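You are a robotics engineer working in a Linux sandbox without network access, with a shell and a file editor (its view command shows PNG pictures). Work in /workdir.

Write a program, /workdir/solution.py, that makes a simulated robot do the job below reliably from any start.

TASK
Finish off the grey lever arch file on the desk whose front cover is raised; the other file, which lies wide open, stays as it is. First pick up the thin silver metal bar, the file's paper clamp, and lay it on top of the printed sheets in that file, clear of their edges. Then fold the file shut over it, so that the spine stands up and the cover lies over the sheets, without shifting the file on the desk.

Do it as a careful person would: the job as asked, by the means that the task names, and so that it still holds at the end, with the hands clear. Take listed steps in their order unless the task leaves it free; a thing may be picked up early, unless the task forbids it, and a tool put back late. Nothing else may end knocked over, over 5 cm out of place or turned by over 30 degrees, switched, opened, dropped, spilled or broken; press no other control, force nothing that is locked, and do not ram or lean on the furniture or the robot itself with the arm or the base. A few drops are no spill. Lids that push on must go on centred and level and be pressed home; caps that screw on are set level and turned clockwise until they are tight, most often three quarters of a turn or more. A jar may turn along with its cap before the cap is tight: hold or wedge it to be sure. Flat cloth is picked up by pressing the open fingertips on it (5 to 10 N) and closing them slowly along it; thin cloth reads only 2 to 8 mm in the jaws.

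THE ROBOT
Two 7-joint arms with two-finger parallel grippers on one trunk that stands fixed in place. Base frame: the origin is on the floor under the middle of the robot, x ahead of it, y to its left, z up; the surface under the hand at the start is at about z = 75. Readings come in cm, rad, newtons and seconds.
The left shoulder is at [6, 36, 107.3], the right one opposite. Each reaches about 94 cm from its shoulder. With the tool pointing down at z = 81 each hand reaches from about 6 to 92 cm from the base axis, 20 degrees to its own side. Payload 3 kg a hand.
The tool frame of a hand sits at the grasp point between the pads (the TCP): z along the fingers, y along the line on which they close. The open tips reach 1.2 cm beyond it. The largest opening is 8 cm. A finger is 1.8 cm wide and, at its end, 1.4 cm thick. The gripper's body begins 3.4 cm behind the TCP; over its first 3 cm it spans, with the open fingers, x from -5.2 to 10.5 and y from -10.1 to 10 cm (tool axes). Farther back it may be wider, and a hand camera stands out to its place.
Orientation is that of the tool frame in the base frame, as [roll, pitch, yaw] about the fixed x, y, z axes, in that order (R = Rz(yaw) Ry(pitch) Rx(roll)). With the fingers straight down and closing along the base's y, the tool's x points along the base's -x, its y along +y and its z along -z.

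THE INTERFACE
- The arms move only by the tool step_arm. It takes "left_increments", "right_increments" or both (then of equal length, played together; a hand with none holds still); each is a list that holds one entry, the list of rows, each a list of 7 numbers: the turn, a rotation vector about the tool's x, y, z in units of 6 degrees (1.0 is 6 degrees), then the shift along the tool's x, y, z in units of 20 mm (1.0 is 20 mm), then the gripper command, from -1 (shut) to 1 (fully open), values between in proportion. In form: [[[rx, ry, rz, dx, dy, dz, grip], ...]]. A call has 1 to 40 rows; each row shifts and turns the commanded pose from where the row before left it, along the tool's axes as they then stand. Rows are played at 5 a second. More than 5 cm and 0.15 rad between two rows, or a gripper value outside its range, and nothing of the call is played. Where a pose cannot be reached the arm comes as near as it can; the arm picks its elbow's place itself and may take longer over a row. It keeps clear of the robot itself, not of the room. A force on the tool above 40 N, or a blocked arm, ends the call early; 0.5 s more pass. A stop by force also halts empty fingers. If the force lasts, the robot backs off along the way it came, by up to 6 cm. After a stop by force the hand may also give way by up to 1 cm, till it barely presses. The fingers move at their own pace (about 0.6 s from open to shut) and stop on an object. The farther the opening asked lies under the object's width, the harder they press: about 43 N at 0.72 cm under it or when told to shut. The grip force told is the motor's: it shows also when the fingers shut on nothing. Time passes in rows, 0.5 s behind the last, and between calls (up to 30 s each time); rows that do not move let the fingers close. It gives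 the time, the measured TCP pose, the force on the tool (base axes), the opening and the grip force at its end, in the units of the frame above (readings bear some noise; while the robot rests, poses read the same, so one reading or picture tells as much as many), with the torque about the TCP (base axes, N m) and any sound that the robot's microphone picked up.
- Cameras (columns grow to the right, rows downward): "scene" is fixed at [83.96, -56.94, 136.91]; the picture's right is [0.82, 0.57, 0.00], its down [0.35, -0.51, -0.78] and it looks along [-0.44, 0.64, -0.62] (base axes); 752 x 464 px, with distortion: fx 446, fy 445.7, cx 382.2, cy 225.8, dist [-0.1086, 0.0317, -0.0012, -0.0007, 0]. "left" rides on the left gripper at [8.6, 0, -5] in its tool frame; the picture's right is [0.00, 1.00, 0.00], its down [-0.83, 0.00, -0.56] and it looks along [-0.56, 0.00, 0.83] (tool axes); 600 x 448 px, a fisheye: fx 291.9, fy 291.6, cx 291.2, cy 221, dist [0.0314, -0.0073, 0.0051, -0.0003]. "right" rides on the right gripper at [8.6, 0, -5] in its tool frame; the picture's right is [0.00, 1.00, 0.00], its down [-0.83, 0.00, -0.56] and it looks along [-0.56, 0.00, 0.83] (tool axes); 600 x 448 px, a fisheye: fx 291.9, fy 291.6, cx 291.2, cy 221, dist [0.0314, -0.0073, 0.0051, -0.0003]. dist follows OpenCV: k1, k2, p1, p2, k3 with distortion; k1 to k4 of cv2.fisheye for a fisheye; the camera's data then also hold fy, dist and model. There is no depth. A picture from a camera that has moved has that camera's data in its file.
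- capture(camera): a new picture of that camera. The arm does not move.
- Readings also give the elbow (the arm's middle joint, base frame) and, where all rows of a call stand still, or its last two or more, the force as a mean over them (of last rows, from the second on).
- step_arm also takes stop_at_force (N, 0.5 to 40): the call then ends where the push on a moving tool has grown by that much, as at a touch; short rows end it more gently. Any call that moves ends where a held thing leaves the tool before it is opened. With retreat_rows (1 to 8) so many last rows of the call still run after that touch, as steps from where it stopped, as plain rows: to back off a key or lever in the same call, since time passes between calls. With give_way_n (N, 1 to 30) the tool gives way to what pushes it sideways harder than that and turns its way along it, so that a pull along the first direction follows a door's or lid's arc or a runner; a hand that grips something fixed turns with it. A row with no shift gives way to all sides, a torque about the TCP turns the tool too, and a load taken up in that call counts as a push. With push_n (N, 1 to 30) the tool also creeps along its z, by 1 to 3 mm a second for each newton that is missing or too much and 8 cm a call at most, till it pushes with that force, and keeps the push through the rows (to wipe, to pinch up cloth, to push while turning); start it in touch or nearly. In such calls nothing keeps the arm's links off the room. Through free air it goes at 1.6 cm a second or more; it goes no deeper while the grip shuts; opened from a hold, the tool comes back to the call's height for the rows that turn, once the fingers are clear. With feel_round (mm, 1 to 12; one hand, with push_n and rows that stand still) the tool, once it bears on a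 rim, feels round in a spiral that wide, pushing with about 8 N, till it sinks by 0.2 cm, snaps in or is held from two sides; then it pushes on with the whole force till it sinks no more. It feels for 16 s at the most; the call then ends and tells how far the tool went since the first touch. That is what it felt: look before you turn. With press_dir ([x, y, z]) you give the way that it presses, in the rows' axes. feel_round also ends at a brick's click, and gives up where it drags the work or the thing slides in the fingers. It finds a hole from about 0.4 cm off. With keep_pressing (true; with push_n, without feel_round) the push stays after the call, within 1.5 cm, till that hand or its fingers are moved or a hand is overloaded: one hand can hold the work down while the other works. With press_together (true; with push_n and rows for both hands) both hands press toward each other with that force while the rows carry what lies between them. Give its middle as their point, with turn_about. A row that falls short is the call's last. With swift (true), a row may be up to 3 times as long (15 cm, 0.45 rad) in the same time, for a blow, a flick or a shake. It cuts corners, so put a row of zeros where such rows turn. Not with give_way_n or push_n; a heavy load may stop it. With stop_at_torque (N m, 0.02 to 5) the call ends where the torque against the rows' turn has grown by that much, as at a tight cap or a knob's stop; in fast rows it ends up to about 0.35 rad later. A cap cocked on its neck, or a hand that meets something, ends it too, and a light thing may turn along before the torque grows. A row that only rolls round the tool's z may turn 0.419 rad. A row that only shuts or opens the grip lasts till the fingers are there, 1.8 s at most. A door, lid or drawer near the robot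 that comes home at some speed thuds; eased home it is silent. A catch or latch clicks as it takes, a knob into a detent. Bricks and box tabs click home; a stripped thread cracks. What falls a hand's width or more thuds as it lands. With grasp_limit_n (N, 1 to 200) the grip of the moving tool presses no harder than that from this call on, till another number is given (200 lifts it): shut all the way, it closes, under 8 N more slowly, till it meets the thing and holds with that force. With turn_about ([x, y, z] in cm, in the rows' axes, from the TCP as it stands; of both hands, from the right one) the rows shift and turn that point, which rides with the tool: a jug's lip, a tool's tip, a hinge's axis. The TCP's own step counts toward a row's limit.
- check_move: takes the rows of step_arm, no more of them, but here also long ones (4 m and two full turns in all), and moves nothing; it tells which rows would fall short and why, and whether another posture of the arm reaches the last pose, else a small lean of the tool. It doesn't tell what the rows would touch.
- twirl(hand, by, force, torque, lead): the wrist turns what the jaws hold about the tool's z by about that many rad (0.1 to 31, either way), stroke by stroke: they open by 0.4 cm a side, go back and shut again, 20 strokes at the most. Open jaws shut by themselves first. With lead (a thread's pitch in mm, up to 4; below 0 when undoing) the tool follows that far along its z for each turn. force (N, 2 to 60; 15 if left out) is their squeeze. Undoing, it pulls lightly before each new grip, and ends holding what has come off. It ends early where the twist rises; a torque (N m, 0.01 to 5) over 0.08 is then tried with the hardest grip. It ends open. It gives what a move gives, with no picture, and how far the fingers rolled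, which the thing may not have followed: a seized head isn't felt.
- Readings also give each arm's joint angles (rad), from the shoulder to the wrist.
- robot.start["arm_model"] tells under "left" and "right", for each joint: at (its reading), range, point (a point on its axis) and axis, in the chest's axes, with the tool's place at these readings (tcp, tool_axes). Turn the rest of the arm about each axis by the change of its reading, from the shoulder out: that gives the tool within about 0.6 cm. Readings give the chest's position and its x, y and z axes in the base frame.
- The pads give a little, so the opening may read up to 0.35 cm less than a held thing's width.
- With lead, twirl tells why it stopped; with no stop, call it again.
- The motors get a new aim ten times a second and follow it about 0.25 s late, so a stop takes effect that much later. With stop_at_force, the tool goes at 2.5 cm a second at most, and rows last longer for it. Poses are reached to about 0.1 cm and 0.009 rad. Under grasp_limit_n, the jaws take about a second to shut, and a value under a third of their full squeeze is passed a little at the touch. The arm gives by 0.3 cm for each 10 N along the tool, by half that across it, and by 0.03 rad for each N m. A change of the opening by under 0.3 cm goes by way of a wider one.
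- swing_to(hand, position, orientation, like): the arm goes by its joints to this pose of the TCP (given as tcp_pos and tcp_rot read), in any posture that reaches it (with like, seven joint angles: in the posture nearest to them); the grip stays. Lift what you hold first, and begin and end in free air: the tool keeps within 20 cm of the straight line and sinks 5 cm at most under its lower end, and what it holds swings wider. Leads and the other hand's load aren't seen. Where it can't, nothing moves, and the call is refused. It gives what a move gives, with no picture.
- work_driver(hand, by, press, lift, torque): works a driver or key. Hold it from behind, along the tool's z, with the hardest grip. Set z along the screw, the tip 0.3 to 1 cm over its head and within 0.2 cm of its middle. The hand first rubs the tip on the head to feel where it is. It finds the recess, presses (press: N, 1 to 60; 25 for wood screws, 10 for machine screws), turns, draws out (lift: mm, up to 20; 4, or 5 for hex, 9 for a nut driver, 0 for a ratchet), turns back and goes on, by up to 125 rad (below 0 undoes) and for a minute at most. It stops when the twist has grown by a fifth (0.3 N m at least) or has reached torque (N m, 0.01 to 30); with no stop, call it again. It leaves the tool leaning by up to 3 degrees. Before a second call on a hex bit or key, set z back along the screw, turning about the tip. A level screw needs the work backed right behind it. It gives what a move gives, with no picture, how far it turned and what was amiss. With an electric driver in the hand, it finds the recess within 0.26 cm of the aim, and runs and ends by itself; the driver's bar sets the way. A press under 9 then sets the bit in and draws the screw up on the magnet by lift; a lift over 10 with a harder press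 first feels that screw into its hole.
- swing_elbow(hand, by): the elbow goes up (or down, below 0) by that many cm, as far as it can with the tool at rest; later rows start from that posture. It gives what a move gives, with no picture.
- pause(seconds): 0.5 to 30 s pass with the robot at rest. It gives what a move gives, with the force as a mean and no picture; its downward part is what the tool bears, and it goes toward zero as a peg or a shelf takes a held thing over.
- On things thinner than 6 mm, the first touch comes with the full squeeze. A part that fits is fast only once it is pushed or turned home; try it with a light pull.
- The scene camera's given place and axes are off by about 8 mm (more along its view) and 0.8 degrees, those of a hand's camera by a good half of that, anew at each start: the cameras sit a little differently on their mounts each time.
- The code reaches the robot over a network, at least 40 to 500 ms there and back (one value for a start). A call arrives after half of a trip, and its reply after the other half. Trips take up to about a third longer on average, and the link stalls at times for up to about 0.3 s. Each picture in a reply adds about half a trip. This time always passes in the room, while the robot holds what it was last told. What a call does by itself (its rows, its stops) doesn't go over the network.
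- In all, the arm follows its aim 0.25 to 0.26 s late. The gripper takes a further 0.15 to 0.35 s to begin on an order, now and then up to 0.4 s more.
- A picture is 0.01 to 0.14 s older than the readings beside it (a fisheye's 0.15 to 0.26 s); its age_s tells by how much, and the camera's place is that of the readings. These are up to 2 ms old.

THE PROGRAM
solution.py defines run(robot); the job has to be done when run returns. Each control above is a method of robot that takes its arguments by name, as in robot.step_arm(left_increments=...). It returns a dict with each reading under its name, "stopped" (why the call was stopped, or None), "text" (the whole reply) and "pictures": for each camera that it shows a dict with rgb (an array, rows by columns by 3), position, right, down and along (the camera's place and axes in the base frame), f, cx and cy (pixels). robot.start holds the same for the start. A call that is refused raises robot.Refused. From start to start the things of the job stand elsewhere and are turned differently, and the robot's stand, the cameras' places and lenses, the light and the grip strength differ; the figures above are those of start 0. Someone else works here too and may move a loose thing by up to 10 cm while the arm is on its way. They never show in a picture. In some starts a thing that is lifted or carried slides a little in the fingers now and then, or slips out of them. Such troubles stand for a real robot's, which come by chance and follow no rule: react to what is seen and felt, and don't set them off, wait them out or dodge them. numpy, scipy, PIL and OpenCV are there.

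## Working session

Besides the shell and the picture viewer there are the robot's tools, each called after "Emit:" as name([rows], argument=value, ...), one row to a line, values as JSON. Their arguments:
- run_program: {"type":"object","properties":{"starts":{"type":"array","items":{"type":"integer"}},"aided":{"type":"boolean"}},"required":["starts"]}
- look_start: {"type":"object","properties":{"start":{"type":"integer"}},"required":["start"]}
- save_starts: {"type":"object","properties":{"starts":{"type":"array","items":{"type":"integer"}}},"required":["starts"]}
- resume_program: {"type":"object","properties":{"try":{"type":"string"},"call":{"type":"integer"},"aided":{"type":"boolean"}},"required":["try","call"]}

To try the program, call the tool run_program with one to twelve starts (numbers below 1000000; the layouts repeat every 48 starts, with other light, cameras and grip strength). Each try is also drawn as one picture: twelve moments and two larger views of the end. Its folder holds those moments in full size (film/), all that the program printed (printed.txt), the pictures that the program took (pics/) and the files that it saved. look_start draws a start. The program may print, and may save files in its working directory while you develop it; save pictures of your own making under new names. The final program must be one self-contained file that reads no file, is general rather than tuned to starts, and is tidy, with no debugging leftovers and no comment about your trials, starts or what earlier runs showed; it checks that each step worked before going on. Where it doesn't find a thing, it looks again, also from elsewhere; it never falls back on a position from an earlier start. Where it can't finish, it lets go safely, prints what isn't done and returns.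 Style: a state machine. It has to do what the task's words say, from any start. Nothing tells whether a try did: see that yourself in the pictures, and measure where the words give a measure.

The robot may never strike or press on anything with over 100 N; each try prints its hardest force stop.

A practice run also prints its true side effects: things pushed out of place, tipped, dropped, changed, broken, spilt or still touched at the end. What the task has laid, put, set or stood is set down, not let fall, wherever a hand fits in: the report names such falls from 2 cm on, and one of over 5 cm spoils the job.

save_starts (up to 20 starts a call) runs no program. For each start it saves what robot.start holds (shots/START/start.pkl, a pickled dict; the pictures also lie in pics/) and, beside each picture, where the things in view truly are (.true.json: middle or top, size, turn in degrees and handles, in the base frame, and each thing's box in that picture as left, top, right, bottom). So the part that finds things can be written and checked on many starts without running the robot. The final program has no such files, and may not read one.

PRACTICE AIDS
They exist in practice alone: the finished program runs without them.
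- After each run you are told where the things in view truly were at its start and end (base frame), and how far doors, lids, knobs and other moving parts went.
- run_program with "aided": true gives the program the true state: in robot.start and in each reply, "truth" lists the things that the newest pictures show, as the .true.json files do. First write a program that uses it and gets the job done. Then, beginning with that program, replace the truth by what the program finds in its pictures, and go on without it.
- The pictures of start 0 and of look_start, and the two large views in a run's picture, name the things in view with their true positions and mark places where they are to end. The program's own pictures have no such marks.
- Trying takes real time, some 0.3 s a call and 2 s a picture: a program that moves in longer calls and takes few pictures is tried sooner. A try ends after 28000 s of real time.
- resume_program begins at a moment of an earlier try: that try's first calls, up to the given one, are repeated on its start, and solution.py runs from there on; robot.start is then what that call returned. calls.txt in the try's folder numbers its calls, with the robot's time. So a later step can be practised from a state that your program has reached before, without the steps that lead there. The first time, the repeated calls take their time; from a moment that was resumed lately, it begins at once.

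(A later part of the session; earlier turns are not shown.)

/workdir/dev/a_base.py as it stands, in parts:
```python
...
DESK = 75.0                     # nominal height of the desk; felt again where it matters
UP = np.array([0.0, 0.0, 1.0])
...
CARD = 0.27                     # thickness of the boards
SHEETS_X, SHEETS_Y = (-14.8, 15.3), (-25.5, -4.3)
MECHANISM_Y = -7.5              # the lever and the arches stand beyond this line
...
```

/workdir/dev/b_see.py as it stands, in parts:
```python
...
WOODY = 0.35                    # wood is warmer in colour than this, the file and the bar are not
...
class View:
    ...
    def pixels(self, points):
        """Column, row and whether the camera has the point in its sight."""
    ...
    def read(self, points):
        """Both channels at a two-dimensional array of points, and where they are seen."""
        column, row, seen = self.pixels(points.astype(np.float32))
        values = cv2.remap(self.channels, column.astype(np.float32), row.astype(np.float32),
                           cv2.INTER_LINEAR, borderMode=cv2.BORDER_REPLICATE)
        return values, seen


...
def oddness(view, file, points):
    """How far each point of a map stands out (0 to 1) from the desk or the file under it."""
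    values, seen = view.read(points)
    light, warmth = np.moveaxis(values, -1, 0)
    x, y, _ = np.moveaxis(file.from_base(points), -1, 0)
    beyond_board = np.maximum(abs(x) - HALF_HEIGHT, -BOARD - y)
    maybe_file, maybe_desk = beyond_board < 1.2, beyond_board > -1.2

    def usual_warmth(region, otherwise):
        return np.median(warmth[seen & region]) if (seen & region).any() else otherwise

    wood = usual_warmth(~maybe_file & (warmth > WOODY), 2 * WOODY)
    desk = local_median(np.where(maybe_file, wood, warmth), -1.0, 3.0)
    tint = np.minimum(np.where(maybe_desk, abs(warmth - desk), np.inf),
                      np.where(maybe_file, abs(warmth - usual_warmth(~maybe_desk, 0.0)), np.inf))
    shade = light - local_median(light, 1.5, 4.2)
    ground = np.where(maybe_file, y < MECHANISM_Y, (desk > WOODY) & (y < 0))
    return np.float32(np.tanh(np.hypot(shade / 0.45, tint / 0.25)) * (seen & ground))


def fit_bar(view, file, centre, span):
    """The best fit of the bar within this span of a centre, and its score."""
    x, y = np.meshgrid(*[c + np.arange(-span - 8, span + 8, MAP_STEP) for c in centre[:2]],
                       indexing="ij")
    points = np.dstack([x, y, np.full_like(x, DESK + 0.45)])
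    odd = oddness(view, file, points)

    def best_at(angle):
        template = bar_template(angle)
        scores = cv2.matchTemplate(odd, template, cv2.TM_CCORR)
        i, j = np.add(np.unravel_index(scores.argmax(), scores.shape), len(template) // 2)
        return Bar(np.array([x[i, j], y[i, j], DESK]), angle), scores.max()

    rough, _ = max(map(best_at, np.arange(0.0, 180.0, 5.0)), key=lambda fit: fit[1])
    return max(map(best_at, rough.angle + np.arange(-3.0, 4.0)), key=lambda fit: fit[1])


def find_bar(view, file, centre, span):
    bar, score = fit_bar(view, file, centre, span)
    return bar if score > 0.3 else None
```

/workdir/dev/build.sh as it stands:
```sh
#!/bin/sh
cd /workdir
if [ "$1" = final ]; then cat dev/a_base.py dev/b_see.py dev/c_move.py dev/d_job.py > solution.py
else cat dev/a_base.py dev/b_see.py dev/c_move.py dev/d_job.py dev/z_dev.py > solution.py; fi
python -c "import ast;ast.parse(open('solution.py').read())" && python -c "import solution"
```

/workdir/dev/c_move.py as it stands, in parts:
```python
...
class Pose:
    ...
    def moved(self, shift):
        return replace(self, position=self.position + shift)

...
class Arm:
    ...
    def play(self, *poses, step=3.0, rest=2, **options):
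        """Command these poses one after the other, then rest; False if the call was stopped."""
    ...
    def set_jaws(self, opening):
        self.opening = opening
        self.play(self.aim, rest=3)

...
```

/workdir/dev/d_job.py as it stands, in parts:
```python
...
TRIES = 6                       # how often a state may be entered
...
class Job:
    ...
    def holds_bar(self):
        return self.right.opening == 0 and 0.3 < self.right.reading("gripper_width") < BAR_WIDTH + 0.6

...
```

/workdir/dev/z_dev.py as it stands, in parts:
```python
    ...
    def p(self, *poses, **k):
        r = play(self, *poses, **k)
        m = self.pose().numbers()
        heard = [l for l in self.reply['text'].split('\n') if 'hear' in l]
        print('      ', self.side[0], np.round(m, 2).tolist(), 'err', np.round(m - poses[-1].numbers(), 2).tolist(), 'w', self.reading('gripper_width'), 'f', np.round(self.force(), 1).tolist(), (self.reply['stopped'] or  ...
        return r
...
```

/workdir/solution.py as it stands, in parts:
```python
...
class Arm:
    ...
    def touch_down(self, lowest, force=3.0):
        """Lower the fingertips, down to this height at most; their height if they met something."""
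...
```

```bash
cd /workdir && cat dev/c_move.py dev/d_job.py dev/z_dev.py
```

```text
# ---------------------------------------------------------------- moving

DOWN = np.diag([-1.0, 1.0, -1.0])


@dataclass
class Pose:
    """A pose of the TCP. With no angles the fingers point down and close along the base's y.

    The heading is not wrapped, so that it also tells which way round the wrist has turned.
    A lean tips the fingers toward the heading, a roll toward the left of it.
    """
    position: np.ndarray
    heading: float = 0.0
    lean: float = 0.0
    roll: float = 0.0

    @classmethod
    def standing_on(cls, point, heading, lean):
        """The pose that has the lowest edge of the fingertips at this point."""
        pose = cls(np.asarray(point, float), heading, lean)
        return pose.moved(pose.position - pose.foot())

    def axes(self):
        angles = [self.heading, -self.lean, self.roll]
        return Rotation.from_euler("ZYX", angles, degrees=True).as_matrix() @ DOWN

    def foot(self):
        """The middle of the lowest edge of the fingertips."""
        return self.position + self.axes() @ [np.clip(self.lean / 5, -1, 1) * HALF_FINGER, 0, TIP]

    def moved(self, shift):
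        return replace(self, position=self.position + shift)

    def at_height(self, z):
        return self.moved((z - self.position[2]) * UP)

    def numbers(self):
        return np.array([*self.position, self.heading, self.lean, self.roll])


class Arm:
    """One arm. It keeps track of the commanded pose, from which the rows count."""

    def __init__(self, robot, side):
        self.robot, self.side = robot, side
        self.reply = robot.start
        self.opening = WIDE
        self.aim = Pose(np.zeros(3))
        self.aim = self.pose()

    def reading(self, name):
        return self.reply[f"{self.side}_{name}"]

    def pose(self):
        """The measured pose."""
        axes = Rotation.from_euler("xyz", self.reading("tcp_rot")).as_matrix()
        heading, pitch, roll = Rotation.from_matrix(axes @ DOWN).as_euler("ZYX", degrees=True)
        heading += 360 * round((self.aim.heading - heading) / 360)
        return Pose(np.array(self.reading("tcp_pos"), float), heading, -pitch, roll)

    def force(self):
        return np.array(self.reply.get(f"{self.side}_mean force", self.reading("force")))

    def look(self):
        picture = self.robot.capture(camera=self.side)["pictures"][self.side]
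        pose = self.pose()
        return View(picture, (pose.position, pose.axes(), self.reading("gripper_width")))

    def steps(self, poses, step, turn_step=7.5):
        """The rows that lead through these poses, each with the pose at which it ends."""
        last = self.aim
        for goal in poses:
            start, change = last.numbers(), goal.numbers() - last.numbers()
            count = max(np.linalg.norm(change[:3]) / step, np.abs(change[3:]).sum() / turn_step, 1)
            for share in np.linspace(0, 1, int(np.ceil(count)) + 1)[1:]:
                numbers = start + share * change
                pose = Pose(numbers[:3], *numbers[3:])
                turn = Rotation.from_matrix(last.axes().T @ pose.axes()).as_rotvec(degrees=True)
                shift = last.axes().T @ (pose.position - last.position)
                row = [*turn / 6, *shift / 2, 2 * self.opening / WIDE - 1]
                yield np.round(row, 6).tolist(), pose
                last = pose

    def can_reach(self, *poses):
        rows = [row for row, _ in self.steps(poses, 10.0, 15.0)]
        reply = self.robot.check_move(**{f"{self.side}_increments": [rows]})
        return f"{self.side} hand would fall short" not in reply

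    def play(self, *poses, step=3.0, rest=2, **options):
        """Command these poses one after the other, then rest; False if the call was stopped."""
        steps = list(self.steps([*poses, *[poses[-1]] * rest], step))
        for first in range(0, len(steps), 40):
            rows, ends = zip(*steps[first:first + 40])
            self.reply = self.robot.step_arm(**{f"{self.side}_increments": [list(rows)]}, **options)
            if self.reply["stopped"]:
                reached = self.pose().numbers()
                self.aim = min(ends, key=lambda pose: np.abs(pose.numbers() - reached).sum())
                self.aim = replace(self.aim, position=reached[:3])
                return False
            self.aim = ends[-1]
        return True

    def go(self, *poses, step=3.0):
        """Move through free air; whether the hand got to the last pose."""
        for path in (poses, poses[-1:]):
            if not self.play(*path, step=step):
                return False
            miss = self.pose().numbers() - self.aim.numbers()
            if np.linalg.norm(miss[:3]) < 0.6 and np.abs(miss[3:]).max() < 2.0:
                return True
            self.aim = self.pose()
        return False

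    def travel(self, goal, height):
        """Go to a pose by a way that keeps at least at this height."""
        return self.go(self.aim.at_height(max(self.aim.position[2], height)),
                       goal.at_height(max(goal.position[2], height)), goal)

    def set_jaws(self, opening):
        self.opening = opening
        self.play(self.aim, rest=3)

    def touch_down(self, lowest, force=3.0):
        """Lower the fingertips, down to this height at most; their height if they met something."""
        start = self.aim
        if self.play(start.moved((lowest - start.foot()[2]) * UP), step=0.16, rest=0,
                     stop_at_force=force):
            return None
        self.aim = start.at_height(self.aim.position[2])
        return self.pose().foot()[2]

    def dab(self, pose, depth):
        """Hop over to a pose on the desk and slowly press by aiming this much below it."""
        above = pose.moved(0.7 * UP)
        sinking = [pose.moved(height * UP) for height in np.arange(0.4, -depth - 0.05, -0.1)]
        self.play(self.aim.at_height(above.position[2]), above, *sinking, step=0.4)


def within_reach(pose):
    """Whether the right arm is long enough for this pose, with the wrist clear of its stops."""
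    along = pose.axes()[:, 2]
    to_wrist = pose.position - WRIST_BACK * along - RIGHT_SHOULDER
    depth = to_wrist @ along
    length = np.hypot(depth, np.linalg.norm(to_wrist - depth * along) - WRIST_OUT)
    twist = pose.heading - np.degrees(np.arctan2(to_wrist[1], to_wrist[0]))
    return length < ARM_LENGTH - 1.2 and -105 < twist < 210


@dataclass
class Grasp:
    pose: Pose                  # with the fingertips on the desk
    offset: float               # of the fingertips from the bar's middle, along the heading
    opening: float


def grasps(bar, heading_now):
    """Ways to take the bar that are within reach, the plainest first.

    A far bar is taken off its middle, with the hand leaning, or with the jaws askew,
    which turn it straight as they shut.
    """
    def effort(option):
        line, skew, lean, offset = option
        turning = abs(line + skew - heading_now) + abs(line + skew - 30)
        return abs(skew) / 4 + abs(lean) / 10 + 0.6 * abs(offset) + turning / 150

    options = itertools.product(bar.angle % 180 + np.array([-180, 0, 180]), range(-60, 61, 15),
                                (-40, -30, -20, 0, 10, 20), (-4.0, -2.0, 0.0, 2.0, 4.0))
    for line, skew, lean, offset in sorted(options, key=effort):
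        pose = Pose.standing_on(bar.centre + offset * direction(line), line + skew, lean)
        if abs(offset) + abs(skew) / 20 < 5 and within_reach(pose):
            yield Grasp(pose, offset, min(4.4 + abs(skew) / 15, WIDE))


# ---------------------------------------------------------------- the job

PARKED_LEFT = np.array([44.0, 48.0, 111.0])
LOOKOUTS = [np.array(place, float) for place in
            [(50, -24, 106), (70, -27, 100), (42, -40, 100), (62, -45, 98), (38, -22, 100)]]
HOVER, CARRY = 4.0, 3.0         # heights of the fingertips: for a last look, and with the bar
BAR_PLACE_Y = -17.0             # on the sheets, with the hand clear of the arches
CAGE = 3.0                      # the opening in which the cover's edge rides loosely
BRACE_LEAN, PUSH_LEAN = -40.0, -30.0
TRIES = 6                       # how often a state may be entered


class State(Enum):
    FIND_FILE = auto()
    FIND_BAR = auto()
    PICK_BAR = auto()
    LAY_BAR = auto()
    CHECK_BAR = auto()
    LOWER_COVER = auto()
    CHECK_COVER = auto()
    PUSH_SPINE = auto()
    CHECK_SHUT = auto()
    DONE = auto()
    GIVE_UP = auto()


class Job:
    """Each state has a method of its name, which returns the next state."""

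    def __init__(self, robot):
        self.robot = robot
        self.right, self.left = Arm(robot, "right"), Arm(robot, "left")
        self.file = self.bar = self.grasp = None
        self.lookouts = list(LOOKOUTS)
        self.bar_set_down = False
        self.visits = Counter()
        self.undone = ["the bar is not laid on the sheets", "the file is not shut"]

    def run(self):
        state = State.FIND_FILE
        try:
            while state not in (State.DONE, State.GIVE_UP):
                self.visits[state] += 1
                if self.visits[state] > TRIES:
                    break
                state = getattr(self, state.name.lower())()
        except self.robot.Refused as refusal:
            print(f"The robot refused a call: {refusal}")
        self.clear_hands()
        print("Not done: " + "; ".join(self.undone) if self.undone else "Done.")

    # ---- looking

    def scene(self):
        return View(self.robot.capture(camera="scene")["pictures"]["scene"])

    def view_from(self, place):
        self.right.travel(Pose(place), DESK + 12)
        return self.right.look()

    def view_of_file(self, x=-7.0):
        return self.view_from(self.file.to_base([x, -22.0, 28.0]))

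    def find_file(self):
        self.left.travel(Pose(PARKED_LEFT), PARKED_LEFT[2])
        for place in LOOKOUTS:
            self.file = find_file(self.view_from(place)) or find_file(self.scene())
            if self.file:
                self.file = find_file(self.view_of_file())
            if self.file:
                return State.FIND_BAR
        return State.GIVE_UP

    def bar_views(self):
        """Views in which to seek the bar, each with the middle and the span of the search."""
        if self.bar:
            x, y, _ = self.file.from_base(self.bar.centre)
            place = self.file.to_base([x - 6, min(y, -20.0), 20.0])
            place[0] = min(place[0], 70.0)
            yield self.view_from(place), self.bar.centre, 16
        for _ in LOOKOUTS:
            place = self.lookouts.pop(0)
            self.lookouts.append(place)
            yield self.view_from(place), place + [10, 0, 0], 22
        yield self.scene(), (68, -28), 30

    def find_bar(self):
        self.right.set_jaws(WIDE)
        for view, centre, span in self.bar_views():
            bar = find_bar(view, self.file, centre, span)
            if bar:
                self.bar = bar
                return self.judge_bar()
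        return State.GIVE_UP

    def judge_bar(self):
        if not (self.bar_set_down and self.file.has_on_sheets(self.bar, margin=1.5)):
            return State.PICK_BAR
        self.undone = ["the file is not shut"]
        return State.LOWER_COVER

    # ---- the bar

    def holds_bar(self):
        return self.right.opening == 0 and 0.3 < self.right.reading("gripper_width") < BAR_WIDTH + 0.6

    def plan_grasp(self):
        for grasp in itertools.islice(grasps(self.bar, self.right.aim.heading), 25):
            if self.right.can_reach(grasp.pose.moved(HOVER * UP), grasp.pose):
                return grasp
        return None

    def hover_over_bar(self):
        """Move over the bar until a close look finds it where the hand is aimed; the grasp."""
        arm = self.right
        for _ in range(5):
            grasp = self.plan_grasp()
            if grasp is None:
                return None
            hover = grasp.pose.moved(HOVER * UP)
            far = np.abs(hover.numbers() - arm.aim.numbers()) > [3, 3, 3, 15, 15, 15]
            arm.opening = grasp.opening
            arm.travel(hover, hover.position[2] + (6 if far.any() else 0))
            aimed_at, seen = self.bar, find_bar(arm.look(), self.file, self.bar.centre, 12)
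            if seen is None:
                return None
            self.bar = seen
            shift = seen.centre - aimed_at.centre
            if np.linalg.norm(shift) < 0.8 and abs(turn_between_lines(seen.angle, aimed_at.angle)) < 6:
                return replace(grasp, pose=grasp.pose.moved(shift))
        return None

    def pick_bar(self):
        arm = self.right
        self.bar_set_down = False
        self.grasp = self.hover_over_bar()
        if self.grasp is None or not arm.go(self.grasp.pose.moved(HOVER * UP)):
            return State.FIND_BAR
        height = arm.touch_down(DESK - 0.8)
        if height is not None and height < DESK + 1.2:
            arm.play(arm.aim.moved(0.08 * UP))
            arm.set_jaws(0)
            if self.holds_bar():
                arm.go(arm.aim.moved(CARRY * UP), step=1.0)
            if self.holds_bar():
                return State.LAY_BAR
        return self.let_go(State.FIND_BAR)

    def let_go(self, next_state):
        """Set the bar down if it is held, open the jaws and rise."""
        arm = self.right
        if self.holds_bar():
            arm.touch_down(DESK - 0.5)
        arm.set_jaws(4.0)
        arm.go(arm.aim.moved(HOVER * UP), step=1.5)
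        return next_state

    def plan_laying(self):
        """The pose that lays the held bar along the middle of the sheets."""
        held = self.grasp.pose
        headings = sorted(self.file.angle + np.array([0, 180]), key=lambda h: abs(h - held.heading))
        for x, heading in itertools.product((0.0, -2.0, -4.0), headings):
            point = self.file.to_base([x, BAR_PLACE_Y, 0]) + self.grasp.offset * direction(heading)
            pose = Pose.standing_on(point, heading, held.lean)
            if within_reach(pose):
                return pose
        return None

    def lay_bar(self):
        arm = self.right
        goal = self.plan_laying()
        if goal is None:
            return self.let_go(State.FIND_BAR)
        above = goal.moved((CARRY + CARD) * UP)
        arrived = arm.go(above.moved(-12 * self.file.axes()[:, 1]), above, step=2.0)
        if arrived and self.holds_bar():
            height = arm.touch_down(DESK - 0.5)
            self.bar_set_down = height is not None and height < DESK + 1.2 and self.holds_bar()
        pose = arm.pose()
        self.bar = Bar(pose.foot() - self.grasp.offset * direction(pose.heading), pose.heading)
        if not self.bar_set_down:
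            return self.let_go(State.FIND_BAR)
        arm.set_jaws(4.0)
        arm.go(arm.aim.moved(HOVER * UP), step=1.5)
        return State.CHECK_BAR

    def check_bar(self):
        view = self.view_of_file()
        self.file = find_file(view) or self.file
        bar = find_bar(view, self.file, self.bar.centre, 6)
        if bar is None:
            return State.FIND_BAR
        self.bar = bar
        return self.judge_bar()

    # ---- the cover

    def carrying_cover(self, x, spine):
        """The pose in which the cover's edge rests on the lower finger, 2 cm from its tip."""
        _, edge = cover_section(spine)
        pose = Pose(self.file.to_base([x, *edge]), self.file.angle, roll=COVER_FOLD - 90 + spine / 2)
        return pose.moved(pose.axes() @ [0, (CAGE - CARD) / 2, 2.0 - TIP])

    def lower_cover(self):
        """Tip the cover over and let it down onto the arches without ever pinching it."""
        arm = self.right
        for x in np.arange(0.0, -15.0, -2.0):
            path = [self.carrying_cover(x, spine) for spine in np.linspace(3, ON_ARCHES - 1, 28)]
            above = path[0].moved(-6 * path[0].axes()[:, 2])
            if within_reach(above) and within_reach(path[0]):
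                break
        arm.opening = WIDE
        if arm.travel(above, above.position[2]) and arm.play(path[0], step=0.5, stop_at_force=4):
            arm.set_jaws(CAGE)
            if arm.play(*path[1:], step=1.5):
                arm.set_jaws(WIDE)
                arm.go(arm.aim.moved(-9 * self.file.axes()[:, 1]), step=1.5)
                return State.CHECK_COVER
        arm.set_jaws(WIDE)
        arm.go(arm.aim.moved(-6 * arm.aim.axes()[:, 2]), step=1.5)
        arm.go(arm.aim.moved(-18 * self.file.axes()[:, 1]))
        return State.CHECK_COVER

    def check_cover(self):
        for x in (-7.0, -2.0):
            view = self.view_of_file(x)
            raised, raised_score = fit_file(view, RAISED)
            lowered, lowered_score = fit_file(view, LOWERED)
            if lowered_score > max(raised_score, 0.35):
                self.file = lowered
                return State.PUSH_SPINE
            if raised_score > 0.35:
                self.file = raised
                return State.LOWER_COVER
        return State.GIVE_UP

    # ---- the spine

    def bracing(self, y, z):
        """The right hand's pose at the board's free edge, leaning away from the cover."""
        return Pose.standing_on(self.file.to_base([0, y, z]), self.file.angle - 90, BRACE_LEAN)

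    def pushing(self, y, z=4.9):
        """The left hand's pose with the leading edge of its fingertips at y, behind the spine."""
        return Pose.standing_on(self.file.to_base([0, y + 1.55, z]), self.file.angle + 90, PUSH_LEAN)

    def feel_board_edge(self):
        """Dab toward the board till the fingertips stand higher; its edge's y and the desk's z."""
        arm = self.right
        places = np.arange(-BOARD - 1.6, -BOARD + 1.7, 0.3)
        if not (arm.travel(self.bracing(-BOARD - 7, 2.0), DESK + 10)
                and arm.go(self.bracing(places[0], 1.5), step=1.5)):
            return None
        if arm.touch_down(DESK - 0.8) is None:
            return None
        desk = arm.aim.foot()[2] - DESK
        heights = []
        for y in places:
            arm.dab(self.bracing(y, desk), depth=0.2)
            heights.append(arm.pose().foot()[2])
            rise = heights[-1] - np.median(heights[:-1] or heights)
            if rise > CARD / 2.5:
                felt = self.file.from_base(arm.pose().foot())[1]
                return felt + max(CARD - rise, 0) / np.tan(np.radians(-BRACE_LEAN)), desk
        return None

    def push_spine(self):
        """Hold the board's edge under the slanted fingertips and push the spine upright."""
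        right, left = self.right, self.left
        toward_spine = self.file.axes()[:, 1]
        felt = self.feel_board_edge()
        if felt:
            edge, desk = felt
            self.file = File(self.file.origin + (edge + BOARD) * toward_spine, self.file.angle)
            right.dab(self.bracing(-BOARD - 0.25, desk), depth=0.4)
            if (right.force()[2] > 4 and left.travel(self.pushing(7.0, 9.0), DESK + 20)
                    and left.go(self.pushing(3.8), step=1.5)):
                limit = 8 + 4 * min(self.visits[State.PUSH_SPINE], 3)
                for y in np.arange(1.2, -1.3, -0.2):
                    if not left.play(self.pushing(y), step=0.2) or left.force() @ toward_spine > limit:
                        break
                left.play(left.aim.moved(1.2 * toward_spine), step=0.2)
                left.go(self.pushing(4.0), self.pushing(7.0, 15.0), step=2.0)
        # Take the weight off before drawing back, or the file would come along.
        right.play(right.aim.moved((DESK + 0.35 - right.aim.foot()[2]) * UP), step=0.2)
        right.go(right.aim.moved(-5 * toward_spine), step=0.7)
        return State.CHECK_SHUT

    def check_shut(self):
        """Feel the cover's height: when shut, it slopes down from the spine to the board."""
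        arm, y = self.right, -21.0
        if not arm.travel(self.bracing(y, 9.5), DESK + 11):
            return State.CHECK_SHUT
        height = arm.touch_down(DESK + 1.0, force=2.5)
        arm.go(self.bracing(y, 9.5), step=1.5)
        if height is None:
            return State.CHECK_COVER
        if height > DESK + SPINE * (1 + y / BOARD) + 1.6:
            return State.PUSH_SPINE
        self.undone = []
        return State.DONE

    def clear_hands(self):
        if self.holds_bar():
            self.let_go(None)
        for arm in (self.right, self.left):
            arm.go(arm.aim.at_height(max(arm.aim.position[2], DESK + 25)))


def run(robot):
    Job(robot).run()


# ---- dev only
def _instrument():
    g = globals()
    def wrap(name):
        f = g[name]
        def w(*a, **k):
            r = f(*a, **k)
            if name == 'fit_file': print('   fit_file', 'raised' if a[1] is RAISED else 'lowered', np.round(r[0].origin[:2], 2), round(r[0].angle, 2), 'score %.2f' % r[1])
            elif name == 'fit_bar': print('   fit_bar', np.round(r[0].centre[:2], 2), round(r[0].angle, 1), 'score %.2f' % r[1])
            else: print('  ', name, r)
            return r
        g[name] = w
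    for n in ('fit_file', 'fit_bar'): wrap(n)
    for st in State:
        n = st.name.lower()
        if hasattr(Job, n):
            def mk(f, n):
                def w(self):
                    print('==', n, 't', max(self.right.reply['time'], self.left.reply['time']))
                    return f(self)
                return w
            setattr(Job, n, mk(getattr(Job, n), n))
    for n in ('plan_grasp', 'plan_laying', 'feel_board_edge'):
        def mk(f, n):
            def w(self):
                r = f(self); print('  ', n, r); return r
            return w
        setattr(Job, n, mk(getattr(Job, n), n))
    play = Arm.play
    def p(self, *poses, **k):
        r = play(self, *poses, **k)
        m = self.pose().numbers()
        heard = [l for l in self.reply['text'].split('\n') if 'hear' in l]
        print('      ', self.side[0], np.round(m, 2).tolist(), 'err', np.round(m - poses[-1].numbers(), 2).tolist(), 'w', self.reading('gripper_width'), 'f', np.round(self.force(), 1).tolist(), (self.reply['stopped'] or '')[:110], heard or '')
        return r
    Arm.play = p
    look = Arm.look
    def lk(self):
        v = look(self); _views.append((v.picture, v.hand)); return v
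    Arm.look = lk
_views = []
_instrument()
def run(robot):
    import pickle, io, contextlib
    log = io.StringIO()
    try:
        with contextlib.redirect_stdout(log):
            Job(robot).run()
    finally:
        text = log.getvalue()
        open('log.txt', 'w').write(text)
        lines = text.strip().split('\n')
        print(' '.join(l.split()[1] for l in lines if l.startswith('==')), '|', lines[-1])
        pickle.dump(_views, open('views.pkl', 'wb'))
```

```bash
cd /workdir && cat dev/t_bar.py dev/sum.py && time python dev/t_bar.py 011 012 | tail -80
```

```text
import pickle,sys,glob,re
sys.path.insert(0,'tmp'); from mont import mont
N={}; exec(open('dev/a_base.py').read()+open('dev/b_see.py').read(),N)
O={}; exec(open('dev/a_base.py').read()+open('tmp/b_see_old.py').read(),O)
import numpy as np, cv2
from multiprocessing import Pool
def work(d):
    V=pickle.load(open(d+'/views.pkl','rb')); out=[]
    f,_=N['fit_file'](N['View'](*V[1]),N['RAISED'])
    for i,(p,h) in enumerate(V[:-1]):
        c=h[0]+([10,0,0] if h[0][2]>90 else 0); span=22 if h[0][2]>90 else 12
        v=N['View'](p,h); a,sa=N['fit_bar'](v,f,c,span); b,sb=O['fit_bar'](O['View'](p,h),f,c,span)
        odd=N['oddness']
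        def masked(view,file,points):
            o=odd(view,file,points); r=points-a.centre; u=N['direction'](a.angle); w=N['direction'](a.angle+90)
            return o*~((abs(r@u)<8)&(abs(r@w)<2))
        N['oddness']=masked; _,s2=N['fit_bar'](v,f,c,span); N['oddness']=odd
        flag=np.linalg.norm(a.centre-b.centre)>0.5 and max(sa,sb)>0.25
        out.append(f'{sa:.2f}/{sb:.2f}/{s2:.2f}'.replace('0.','.')+(f'<{i}:{np.round(a.centre[:2],1)},{a.angle:.0f} vs {np.round(b.centre[:2],1)},{b.angle:.0f}>' if flag else ''))
    return d.split('/')[1]+' '+' '.join(out)
ds=[d for a in sys.argv[1:] for d in sorted(glob.glob(f'runs/{a}*'))]
cv2.setNumThreads(1)
for r in Pool(4).map(work,ds): print(r)
import sys,glob,re
for d in sorted(glob.glob(f'runs/{sys.argv[1]}_start*'),key=lambda d:int(d.split('start')[1])):
    out=[]
    for l in open(d+'/log.txt'):
        t=l.split()
        if l.startswith('=='): out.append('|'+t[1])
        elif t and t[0]=='fit_bar': out.append('b'+t[-1][1:])
        elif t and t[0]=='fit_file': out.append(t[1][0]+t[-1][1:])
        elif t and t[0]=='plan_grasp':
            m=re.search(r'heading=np.float64\(([-\d.]+)\), lean=(-?\d+).*offset=([-\d.]+), opening=([\d.]+)',l); out.append('G(%s)'%','.join(m.groups()) if m else 'G None')
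        elif t and t[0]=='feel_board_edge': m=re.search(r'-\d+\.\d\d',l); out.append('edge'+(m.group(0) if m else ' None'))
        elif 'stopped' in l or 'hear' in l or 'left the' in l:
            z=l.split(',')[2].strip()
            out.append('T'+z if 'as was asked' in l or 'changed by' in l else '!!'+l[l.index(' w '):].strip()[:150])
    print(d.split('/')[1],' '.join(out))
011_start1 .28/.18/.25<0:[43.9 -6.6],89 vs [ 74.2 -12.9],11> .29/.17/.25<1:[79.5  1.8],89 vs [ 50.4 -12.8],174> .28/.18/.27<2:[43.9 -6.6],89 vs [ 74.4 -12.7],11> .68/.68/.25 .69/.69/.20 .71/.71/.30 .71/.71/.28 .50/.49/.31
011_start2 .74/.74/.27 .76/.76/.29 .74/.74/.25 .75/.75/.19 .55/.54/.28
011_start23 .30/.30/.25 .26/.25/.24<1:[74.6 -3. ],91 vs [ 77.9 -17.6],174> .25/.25/.25<2:[74.2 -3.1],85 vs [ 82.  -16.8],32> .72/.72/.13 .66/.66/.32 .58/.59/.26
011_start3 .26/.21/.25<0:[39.4 -7.5],91 vs [ 82.  -26.4],173> .27/.27/.27 .27/.20/.24<2:[39.4 -7.4],91 vs [ 81.8 -26.2],168> .73/.73/.21 .66/.66/.13 .62/.62/.27
011_start32 .32/.17/.31<0:[ 44.1 -10.9],89 vs [ 74.8 -17. ],10> .29/.29/.28 .33/.18/.30<2:[ 44.  -11.1],91 vs [ 74.9 -17.1],10> .75/.75/.24 .74/.74/.15 .50/.49/.30
011_start5 .32/.19/.27<0:[44.  -2.3],88 vs [ 81.8 -15.8],13> .30/.30/.28 .31/.20/.28<2:[ 44.  -11.1],89 vs [ 82.  -15.9],13> .70/.70/.25 .46/.46/.15 .63/.63/.11 .70/.70/.12 .68/.68/.13 .46/.45/.24
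012_start10 .66/.66/.31 .73/.73/.29 .67/.67/.30 .20/.20/.16 .75/.75/.39 .75/.75/.17 .55/.54/.29
012_start11 .63/.63/.30 .31/.32/.27<1:[ 34.1 -10.9],91 vs [ 77.  -15.1],172> .69/.69/.29 .67/.67/.11 .52/.52/.32
012_start12 .75/.75/.32 .69/.69/.28 .74/.74/.30 .66/.66/.09 .75/.75/.26 .62/.62/.10 .53/.52/.29
012_start4 .60/.60/.35 .28/.17/.24<1:[44.2  2.8],89 vs [ 50.8 -12.4],174> .58/.58/.33 .77/.77/.06 .57/.57/.28
012_start6 .71/.71/.26 .27/.18/.25<1:[43.8  7.7],89 vs [50.5 -7.3],176> .71/.71/.26 .58/.58/.09 .71/.71/.05 .73/.73/.07 .58/.58/.28
012_start7 .75/.75/.32 .29/.17/.25<1:[44.2  2.4],89 vs [ 51.  -12.8],175> .76/.76/.32 .74/.74/.06 .77/.77/.11 .73/.73/.07 .62/.36/.27<6:[ 62.3 -14.2],-2 vs [ 60.8 -12.7],4> .61/.46/.18<7:[ 62.3 -14.3],-1 vs [ 62.3 -14.9],-2> .54/.38/.25<8:[ 62.2 -14. ],169 vs [ 63.4 -15.1],-1> .53/.44/.10<9:[ 62.  -14.3],171 vs [ 62.5 -15. ],177> .53/.43/.09<10:[ 62.2 -14.3],172 vs [ 62.9 -15.1],178> .60/.59/.30
012_start8 .69/.69/.22 .39/.39/.30 .69/.69/.22 .72/.72/.15 .53/.51/.29
012_start9 .74/.74/.34 .28/.16/.27<1:[79.5  7.7],88 vs [74.3 -7.1],12> .74/.74/.32 .77/.77/.06 .72/.72/.05 .53/.52/.27
real	0m13.719s
user	0m25.853s
sys	0m1.074s
```

```bash
cd /workdir && cat tmp/mont.py && cat > dev/t_odd.py <<'EOF'
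import pickle,sys
N={}; exec(open('dev/a_base.py').read()+open('dev/b_see.py').read(),N)
import numpy as np, cv2
from PIL import Image
rows=[]
for a in sys.argv[1:]:
    d,i=a.split(':'); V=pickle.load(open(f'runs/{d}/views.pkl','rb')); p,h=V[int(i)]
    f,_=N['fit_file'](N['View'](*V[1]),N['RAISED'])
    v=N['View'](p,h); c=h[0]+([10,0,0] if h[0][2]>90 else 0); span=22 if h[0][2]>90 else 12
    x,y=np.meshgrid(*[k+np.arange(-span-8,span+8,0.15) for k in c[:2]],indexing='ij')
    pts=np.dstack([x,y,np.full_like(x,75.45)])
    o=N['oddness'](v,f,pts); col,row,seen=v.pixels(pts.astype(np.float32))
    im=cv2.remap(p['rgb'],col.astype(np.float32),row.astype(np.float32),cv2.INTER_LINEAR)*seen[...,None]
    t=np.vstack([cv2.resize(im.astype(np.uint8),(400,400))[::-1,::-1],cv2.resize(np.dstack([np.uint8(o*255)]*3),(400,400))[::-1,::-1]])
    rows.append(t)
Image.fromarray(np.hstack(rows)).save('tmp/odd.png')
EOF
python dev/t_odd.py 012_start10:4 012_start4:0 011_start32:2 012_start7:8
```

```text
import sys, cv2, numpy as np
def mont(files, out, cols, scale=1.0, labels=None):
    ims=[]
    for i,f in enumerate(files):
        im=cv2.imread(f) if isinstance(f,str) else f
        im=cv2.resize(im,None,fx=scale,fy=scale,interpolation=cv2.INTER_AREA if scale<1 else cv2.INTER_CUBIC)
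        if labels: cv2.putText(im,str(labels[i]),(5,20),0,0.6,(0,0,255),2)
        ims.append(im)
    h=max(i.shape[0] for i in ims); w=max(i.shape[1] for i in ims)
    rows=(len(ims)+cols-1)//cols
    M=np.zeros((rows*h,cols*w,3),np.uint8)
    for k,im in enumerate(ims):
        M[k//cols*h:k//cols*h+im.shape[0],k%cols*w:k%cols*w+im.shape[1]]=im
    cv2.imwrite(out,M)
if __name__=='__main__':
    mont(sys.argv[4:],sys.argv[1],int(sys.argv[2]),float(sys.argv[3]),[f.split('/')[1]+' '+f.split('/')[-1] for f in sys.argv[4:]])
```

View /workdir/tmp/odd.png

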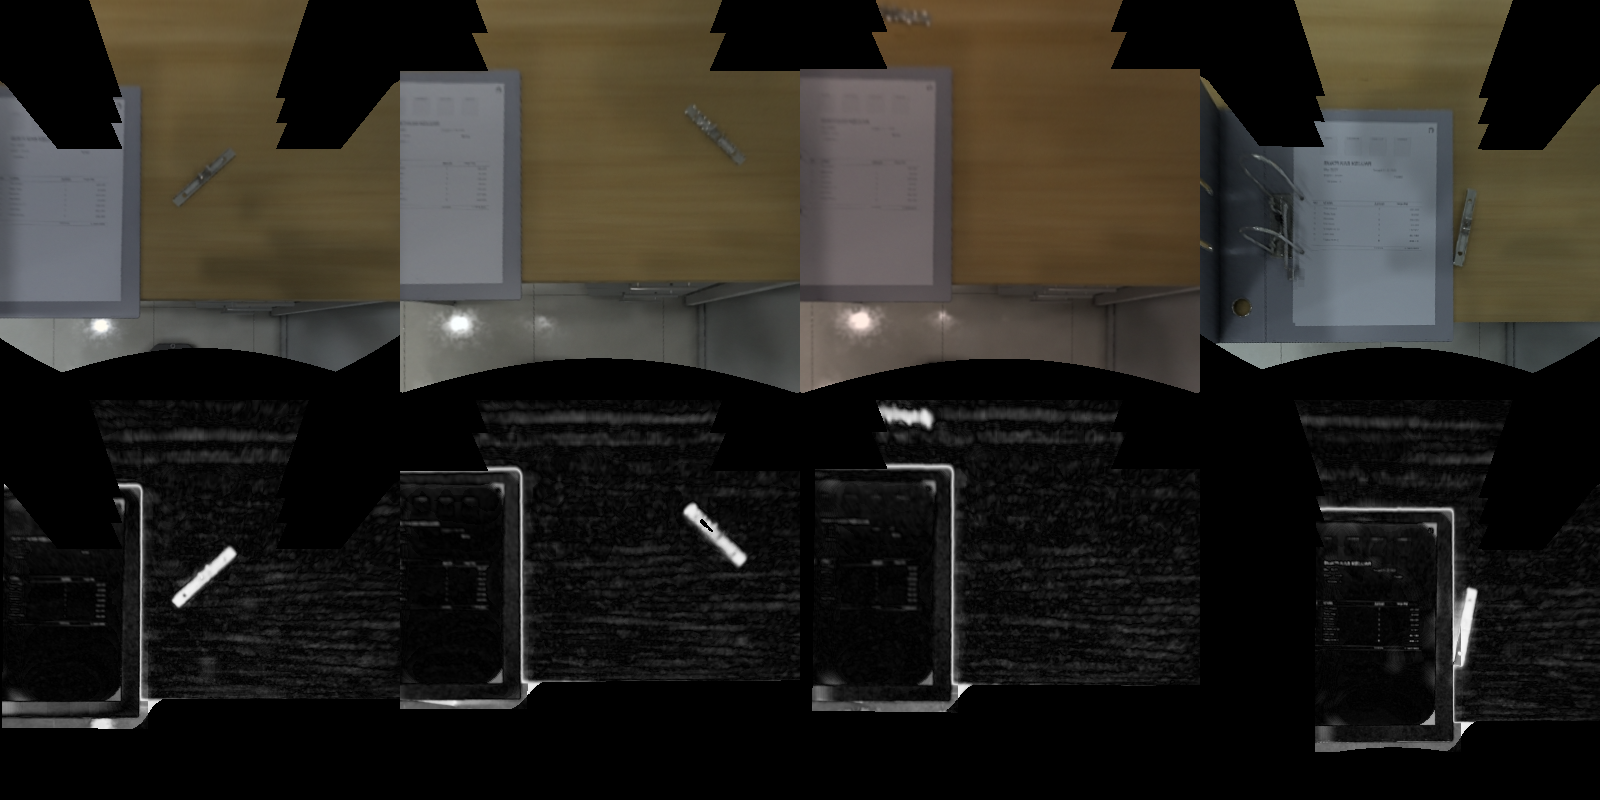

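```bash
cd /workdir && python - <<'EOF'
s=open('dev/b_see.py').read()
old=s[s.index("    ground = np.where(maybe_file"):s.index("def fit_bar")]
new='''    ground = np.where(maybe_file, (y < MECHANISM_Y) & (x > SHEETS_X[0]), (desk > WOODY) & (y < 0))
    odd = np.float32(np.tanh(np.hypot(shade / 0.45, tint / 0.25)) * (seen & ground))
    # Print and the board's outline are thinner than the bar.
    return cv2.morphologyEx(odd, cv2.MORPH_OPEN, np.ones((5, 5)))


'''
open('dev/b_see.py','w').write(s.replace(old,new))
EOF
python dev/t_bar.py 011 012 009 | cut -c1-400
```

```text
011_start1 .16/.18/.13 .22/.17/.14 .17/.18/.16 .68/.68/.17 .68/.69/.12 .69/.71/.17 .69/.71/.15 .45/.49/.22
011_start2 .74/.74/.19 .77/.76/.21 .74/.74/.17 .75/.75/.09 .50/.54/.20
011_start23 .22/.30/.16 .18/.25/.17<1:[74.6 -3. ],91 vs [ 77.9 -17.6],174> .18/.25/.17<2:[ 78.5 -19.2],37 vs [ 82.  -16.8],32> .71/.72/.09 .65/.66/.28 .54/.59/.17
011_start3 .21/.21/.16 .26/.27/.17 .20/.20/.14 .73/.73/.12 .66/.66/.10 .56/.62/.16
011_start32 .22/.17/.16 .29/.29/.20 .22/.18/.17 .76/.75/.16 .74/.74/.10 .46/.49/.18
011_start5 .20/.19/.14 .31/.30/.15 .18/.20/.16 .70/.70/.16 .44/.46/.11 .60/.63/.09<5:[ 86.7 -29.1],111 vs [ 87.1 -30.3],111> .68/.70/.11 .67/.68/.12 .42/.45/.15
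012_start10 .53/.66/.23 .72/.73/.20 .52/.67/.23 .18/.20/.09 .73/.75/.16 .72/.75/.09 .50/.54/.19
012_start11 .64/.63/.23 .30/.32/.16 .70/.69/.21 .67/.67/.10 .48/.52/.15
012_start12 .76/.75/.21 .70/.69/.19 .75/.74/.18 .66/.66/.08 .75/.75/.16 .62/.62/.09 .48/.52/.21
012_start4 .53/.60/.14 .14/.17/.13 .49/.58/.13 .75/.77/.06 .51/.57/.14
012_start6 .70/.71/.15 .16/.18/.15 .70/.71/.15 .58/.58/.08<3:[ 64.9 -34.3],156 vs [ 66.9 -35.2],156> .70/.71/.04 .71/.73/.05 .52/.58/.17
012_start7 .74/.75/.14 .17/.17/.14 .75/.76/.14 .73/.74/.05 .76/.77/.10 .73/.73/.05 .64/.36/.16<6:[ 62.3 -14.2],-1 vs [ 60.8 -12.7],4> .64/.46/.11<7:[ 62.3 -14.3],-1 vs [ 62.3 -14.9],-2> .54/.38/.16<8:[ 62.2 -14.2],170 vs [ 63.4 -15.1],-1> .55/.44/.08<9:[ 62.  -14.3],171 vs [ 62.5 -15. ],177> .55/.43/.07<10:[ 62.2 -14.3],171 vs [ 62.9 -15.1],178> .54/.59/.15
012_start8 .68/.69/.15 .35/.39/.16 .69/.69/.15 .71/.72/.12 .47/.51/.17
012_start9 .73/.74/.19 .20/.16/.15 .74/.74/.18 .74/.77/.06 .70/.72/.04 .50/.52/.18
009_start0 .76/.77/.16 .79/.79/.20 .76/.77/.16 .29/.31/.09<3:[ 67.3 -21.4],98 vs [ 66.7 -17.4],98> .74/.74/.10 .77/.77/.05 .43/.49/.20
009_start32 .22/.17/.16 .21/.23/.19 .22/.18/.17 .76/.75/.16 .75/.74/.15 .75/.74/.14 .75/.74/.14 .76/.74/.14
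009_start34 .71/.71/.15 .58/.57/.14 .72/.71/.14 .44/.44/.12 .73/.72/.09 .67/.67/.09 .47/.54/.14
```

```bash
cd /workdir && python - <<'EOF'
s=open('dev/b_see.py').read()
s=s.replace("return bar if score > 0.3 else None","return bar if score > 0.33 else None")
open('dev/b_see.py','w').write(s)
s=open('dev/d_job.py').read()
s=s.replace('''            arm.play(arm.aim.moved(0.08 * UP))
            arm.set_jaws(0)''','''            if height > DESK + CARD / 2:
                arm.aim = arm.aim
            arm.set_jaws(0)''') if False else s
open('dev/d_job.py','w').write(s)
EOF
grep -n "pick_bar" -A12 runs/012_start7/log.txt | cut -c1-220 | head -90
```

```text
11:== pick_bar t 15.2
12-   plan_grasp Grasp(pose=Pose(position=array([ 61.8, -37.2,  76.2]), heading=np.float64(-36.0), lean=0, roll=0.0), offset=0.0, opening=4.4)
13-       r [61.66, -37.07, 80.09, -36.07, -0.11, -0.03] err [-0.14, 0.13, -0.11, -0.07, -0.11, -0.03] w 4.4 f [0.3, -0.2, -0.3]  
14-   fit_bar [ 61.45 -37.55] 144.0 score 0.74
15-       r [61.31, -37.41, 80.1, -36.07, -0.11, -0.03] err [-0.14, 0.14, -0.1, -0.07, -0.11, -0.03] w 4.4 f [-0.1, 0.0, 0.4]  
16-       r [61.45, -37.54, 76.22, -36.07, -0.11, -0.03] err [0.0, 0.01, 0.82, -0.07, -0.11, -0.03] w 4.4 f [1.3, -0.3, -0.3] stopped in row 27 (right hand): the force on the tool changed by as much as was asked; the com
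17-       r [61.44, -37.54, 76.35, -36.07, -0.11, -0.03] err [-0.01, 0.01, 0.05, -0.07, -0.11, -0.03] w 4.4 f [-0.1, 0.4, -0.3]  
18-       r [61.44, -37.54, 76.34, -36.07, -0.11, -0.03] err [-0.01, 0.01, 0.04, -0.07, -0.11, -0.03] w 1.39 f [0.0, 0.3, 0.1]  
19-       r [61.43, -37.56, 79.39, -36.07, -0.11, -0.03] err [-0.02, -0.01, 0.09, -0.07, -0.11, -0.03] w 0.0 f [-0.4, 0.2, -0.2]  
20-       r [61.44, -37.56, 79.38, -36.07, -0.11, -0.03] err [-0.01, -0.01, 0.08, -0.07, -0.11, -0.03] w 4.0 f [-0.1, -0.0, 0.2]  
21-       r [61.42, -37.58, 83.34, -36.07, -0.11, -0.03] err [-0.03, -0.03, 0.04, -0.07, -0.11, -0.03] w 4.0 f [-0.2, -0.1, 0.0]  
22-== find_bar t 37.8
23-       r [61.43, -37.58, 83.33, -36.07, -0.11, -0.03] err [-0.02, -0.03, 0.03, -0.07, -0.11, -0.03] w 8.02 f [-0.1, -0.0, -0.1]  
--
26:== pick_bar t 42.7
27-   plan_grasp Grasp(pose=Pose(position=array([ 61.6, -37.7,  76.2]), heading=np.float64(-38.0), lean=0, roll=0.0), offset=0.0, opening=4.4)
28-       r [61.5, -37.73, 80.32, -38.08, 0.11, 0.21] err [-0.1, -0.03, 0.12, -0.08, 0.11, 0.21] w 4.41 f [0.1, -0.0, -0.4]  
29-   fit_bar [ 61.1 -37.9] 142.0 score 0.73
30-       r [61.03, -37.91, 80.24, -38.08, 0.11, 0.21] err [-0.07, -0.01, 0.04, -0.08, 0.11, 0.21] w 4.41 f [0.2, -0.1, -0.2]  
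31-       r [61.19, -37.99, 76.24, -37.96, 0.11, 0.09] err [0.09, -0.09, 0.84, 0.04, 0.11, 0.09] w 4.41 f [0.4, -0.7, 0.3] stopped in row 27 (right hand): the force on the tool changed by as much as was asked; the comman
32-       r [61.08, -37.95, 76.33, -37.96, 0.11, 0.21] err [-0.02, -0.05, 0.01, 0.04, 0.11, 0.21] w 4.41 f [0.4, -0.2, 0.1]  
33-       r [61.08, -37.95, 76.34, -37.96, 0.11, 0.21] err [-0.02, -0.05, 0.02, 0.04, 0.11, 0.21] w 1.4 f [-0.0, -0.2, -0.1]  
34-       r [61.01, -37.89, 79.31, -38.08, 0.11, 0.21] err [-0.09, 0.01, -0.01, -0.08, 0.11, 0.21] w 1.4 f [-0.2, 0.1, 0.1]  
35-== lay_bar t 61.1
36-   plan_laying Pose(position=array([62.27582374, -1.14983817, 76.2       ]), heading=np.float64(-0.25), lean=0, roll=0.0)
37-       r [62.42, -4.98, 79.48, -0.49, 0.23, 0.09] err [0.14, -3.83, 0.01, -0.24, 0.23, 0.09] w 0.0 f [0.4, 0.6, -0.8] stopped in row 19 (right hand): the held thing left the tool; the commanded pose is now the measure
38-       r [62.41, -5.07, 79.47, -0.61, 0.23, -0.03] err [-0.01, -0.09, -0.01, -0.36, 0.23, -0.03] w 4.02 f [0.1, 0.2, 0.2]  
--
44:== pick_bar t 74.2
45-   plan_grasp Grasp(pose=Pose(position=array([ 62.38356512, -14.87777567,  76.2       ]), heading=np.float64(-1.0), lean=0, roll=0.0), offset=0.0, opening=4.4)
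46-       r [62.39, -14.97, 80.18, -1.41, 0.17, -0.03] err [0.01, -0.09, -0.02, -0.41, 0.17, -0.03] w 4.4 f [0.1, 0.3, -0.4]  
47-   fit_bar [ 62.33 -14.93] -1.0 score 0.42
48-       r [62.39, -15.08, 80.16, -1.41, 0.17, -0.03] err [0.06, -0.15, -0.04, -0.41, 0.17, -0.03] w 4.4 f [-0.3, -0.3, -0.1]  
49-       r [62.3, -15.07, 76.49, -1.41, 0.11, -0.03] err [-0.03, -0.14, 1.09, -0.41, 0.11, -0.03] w 4.4 f [0.5, -0.3, 0.1] stopped in row 25 (right hand): the force on the tool changed by as much as was asked; the comma
50-       r [62.3, -15.06, 76.49, -1.41, 0.17, -0.03] err [-0.03, -0.13, -0.08, -0.41, 0.17, -0.03] w 4.4 f [-0.1, -0.5, 0.3]  
51-       r [62.29, -15.06, 76.54, -1.41, 0.17, -0.03] err [-0.04, -0.13, -0.03, -0.41, 0.17, -0.03] w 0.93 f [-0.2, -0.1, 0.4]  
52-       r [62.32, -15.11, 79.61, -1.41, 0.17, -0.03] err [-0.01, -0.18, 0.04, -0.41, 0.17, -0.03] w 0.93 f [0.2, -0.1, -0.1]  
53-== lay_bar t 91.7
54-   plan_laying Pose(position=array([62.27582374, -1.14983817, 76.2       ]), heading=np.float64(-0.25), lean=0, roll=0.0)
55-       r [62.22, -3.38, 79.61, -0.78, 0.11, -0.03] err [-0.06, -2.23, 0.14, -0.53, 0.11, -0.03] w 0.0 f [0.1, 1.0, -0.4] stopped in row 8 (right hand): the held thing left the tool; the commanded pose is now the measu
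56-       r [62.26, -3.58, 79.63, -0.89, 0.11, -0.03] err [0.04, -0.2, 0.02, -0.64, 0.11, -0.03] w 3.99 f [-0.1, 0.0, 0.0]  
--
62:== pick_bar t 102.5
63-   plan_grasp Grasp(pose=Pose(position=array([ 63.40176558, -15.08046338,  76.2       ]), heading=np.float64(-1.0), lean=0, roll=0.0), offset=0.0, opening=4.4)
64-       r [63.29, -15.27, 80.28, -1.7, -0.11, 0.09] err [-0.11, -0.19, 0.08, -0.7, -0.11, 0.09] w 4.39 f [0.3, -0.2, -0.4]  
65-   fit_bar [ 62.45 -14.98] 177.0 score 0.45
66-   plan_grasp Grasp(pose=Pose(position=array([ 62.45176558, -14.98046338,  76.2       ]), heading=np.float64(-3.0), lean=0, roll=0.0), offset=0.0, opening=4.4)
67-       r [62.39, -15.16, 80.27, -3.7, -0.11, 0.09] err [-0.06, -0.18, 0.07, -0.7, -0.11, 0.09] w 4.39 f [-0.5, 0.1, -0.0]  
68-   fit_bar [ 62.55 -15.03] 177.0 score 0.44
69-       r [62.49, -15.17, 80.16, -3.7, -0.11, 0.09] err [-0.06, -0.14, -0.04, -0.7, -0.11, 0.09] w 4.39 f [0.1, -0.0, 0.1]  
70-       r [62.49, -15.2, 76.46, -3.59, -0.11, 0.09] err [-0.06, -0.17, 1.06, -0.59, -0.11, 0.09] w 4.39 f [-0.8, 0.5, 0.8] stopped in row 25 (right hand): the force on the tool changed by as much as was asked; the comm
71-       r [62.5, -15.19, 76.47, -3.7, -0.11, 0.09] err [-0.05, -0.16, -0.07, -0.7, -0.11, 0.09] w 4.39 f [0.0, -0.0, 0.3]  
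72-       r [62.51, -15.17, 76.57, -3.7, -0.11, 0.09] err [-0.04, -0.14, 0.03, -0.7, -0.11, 0.09] w 0.89 f [-0.0, 0.2, 0.2]  
73-       r [62.47, -15.25, 79.54, -3.7, -0.11, 0.09] err [-0.08, -0.22, 0.0, -0.7, -0.11, 0.09] w 0.89 f [-0.0, 0.1, 0.1]  
74-== lay_bar t 123.3
```

```bash
cd /workdir && python - <<'EOF'
s=open('dev/d_job.py').read()
s=s.replace('''            arm.play(arm.aim.moved(0.08 * UP))
            arm.set_jaws(0)''','''            if height > DESK + CARD / 2:
                arm.play(arm.aim.moved(0.06 * UP))      # so as not to drag the sheets
            arm.set_jaws(0)''')
s=s.replace('''TRIES = 6                       # how often a state may be entered
''','')
s=s.replace('''    GIVE_UP = auto()

''','''    GIVE_UP = auto()

    def tries(self):
        """How often the state may be entered: the bar may slip or be moved again and again."""
        return 12 if self.name.endswith("_BAR") else 4

''',1)
s=s.replace("if self.visits[state] > TRIES:","if self.visits[state] > state.tries():")
s=s.replace('''        if self.holds_bar():
            arm.touch_down(DESK - 0.5)
        arm.set_jaws(4.0)''','''        if self.holds_bar():
            arm.touch_down(DESK - 0.5, force=7.0)       # firmly, to level a bar that hangs askew
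        arm.set_jaws(4.0)''')
open('dev/d_job.py','w').write(s)
EOF
dev/build.sh && grep -n "def tries" -B4 -A6 solution.py
```

```text
492-    CHECK_SHUT = auto()
493-    DONE = auto()
494-    GIVE_UP = auto()
495-
496:    def tries(self):
497-        """How often the state may be entered: the bar may slip or be moved again and again."""
498-        return 12 if self.name.endswith("_BAR") else 4
499-
500-
501-class Job:
502-    """Each state has a method of its name, which returns the next state."""
```

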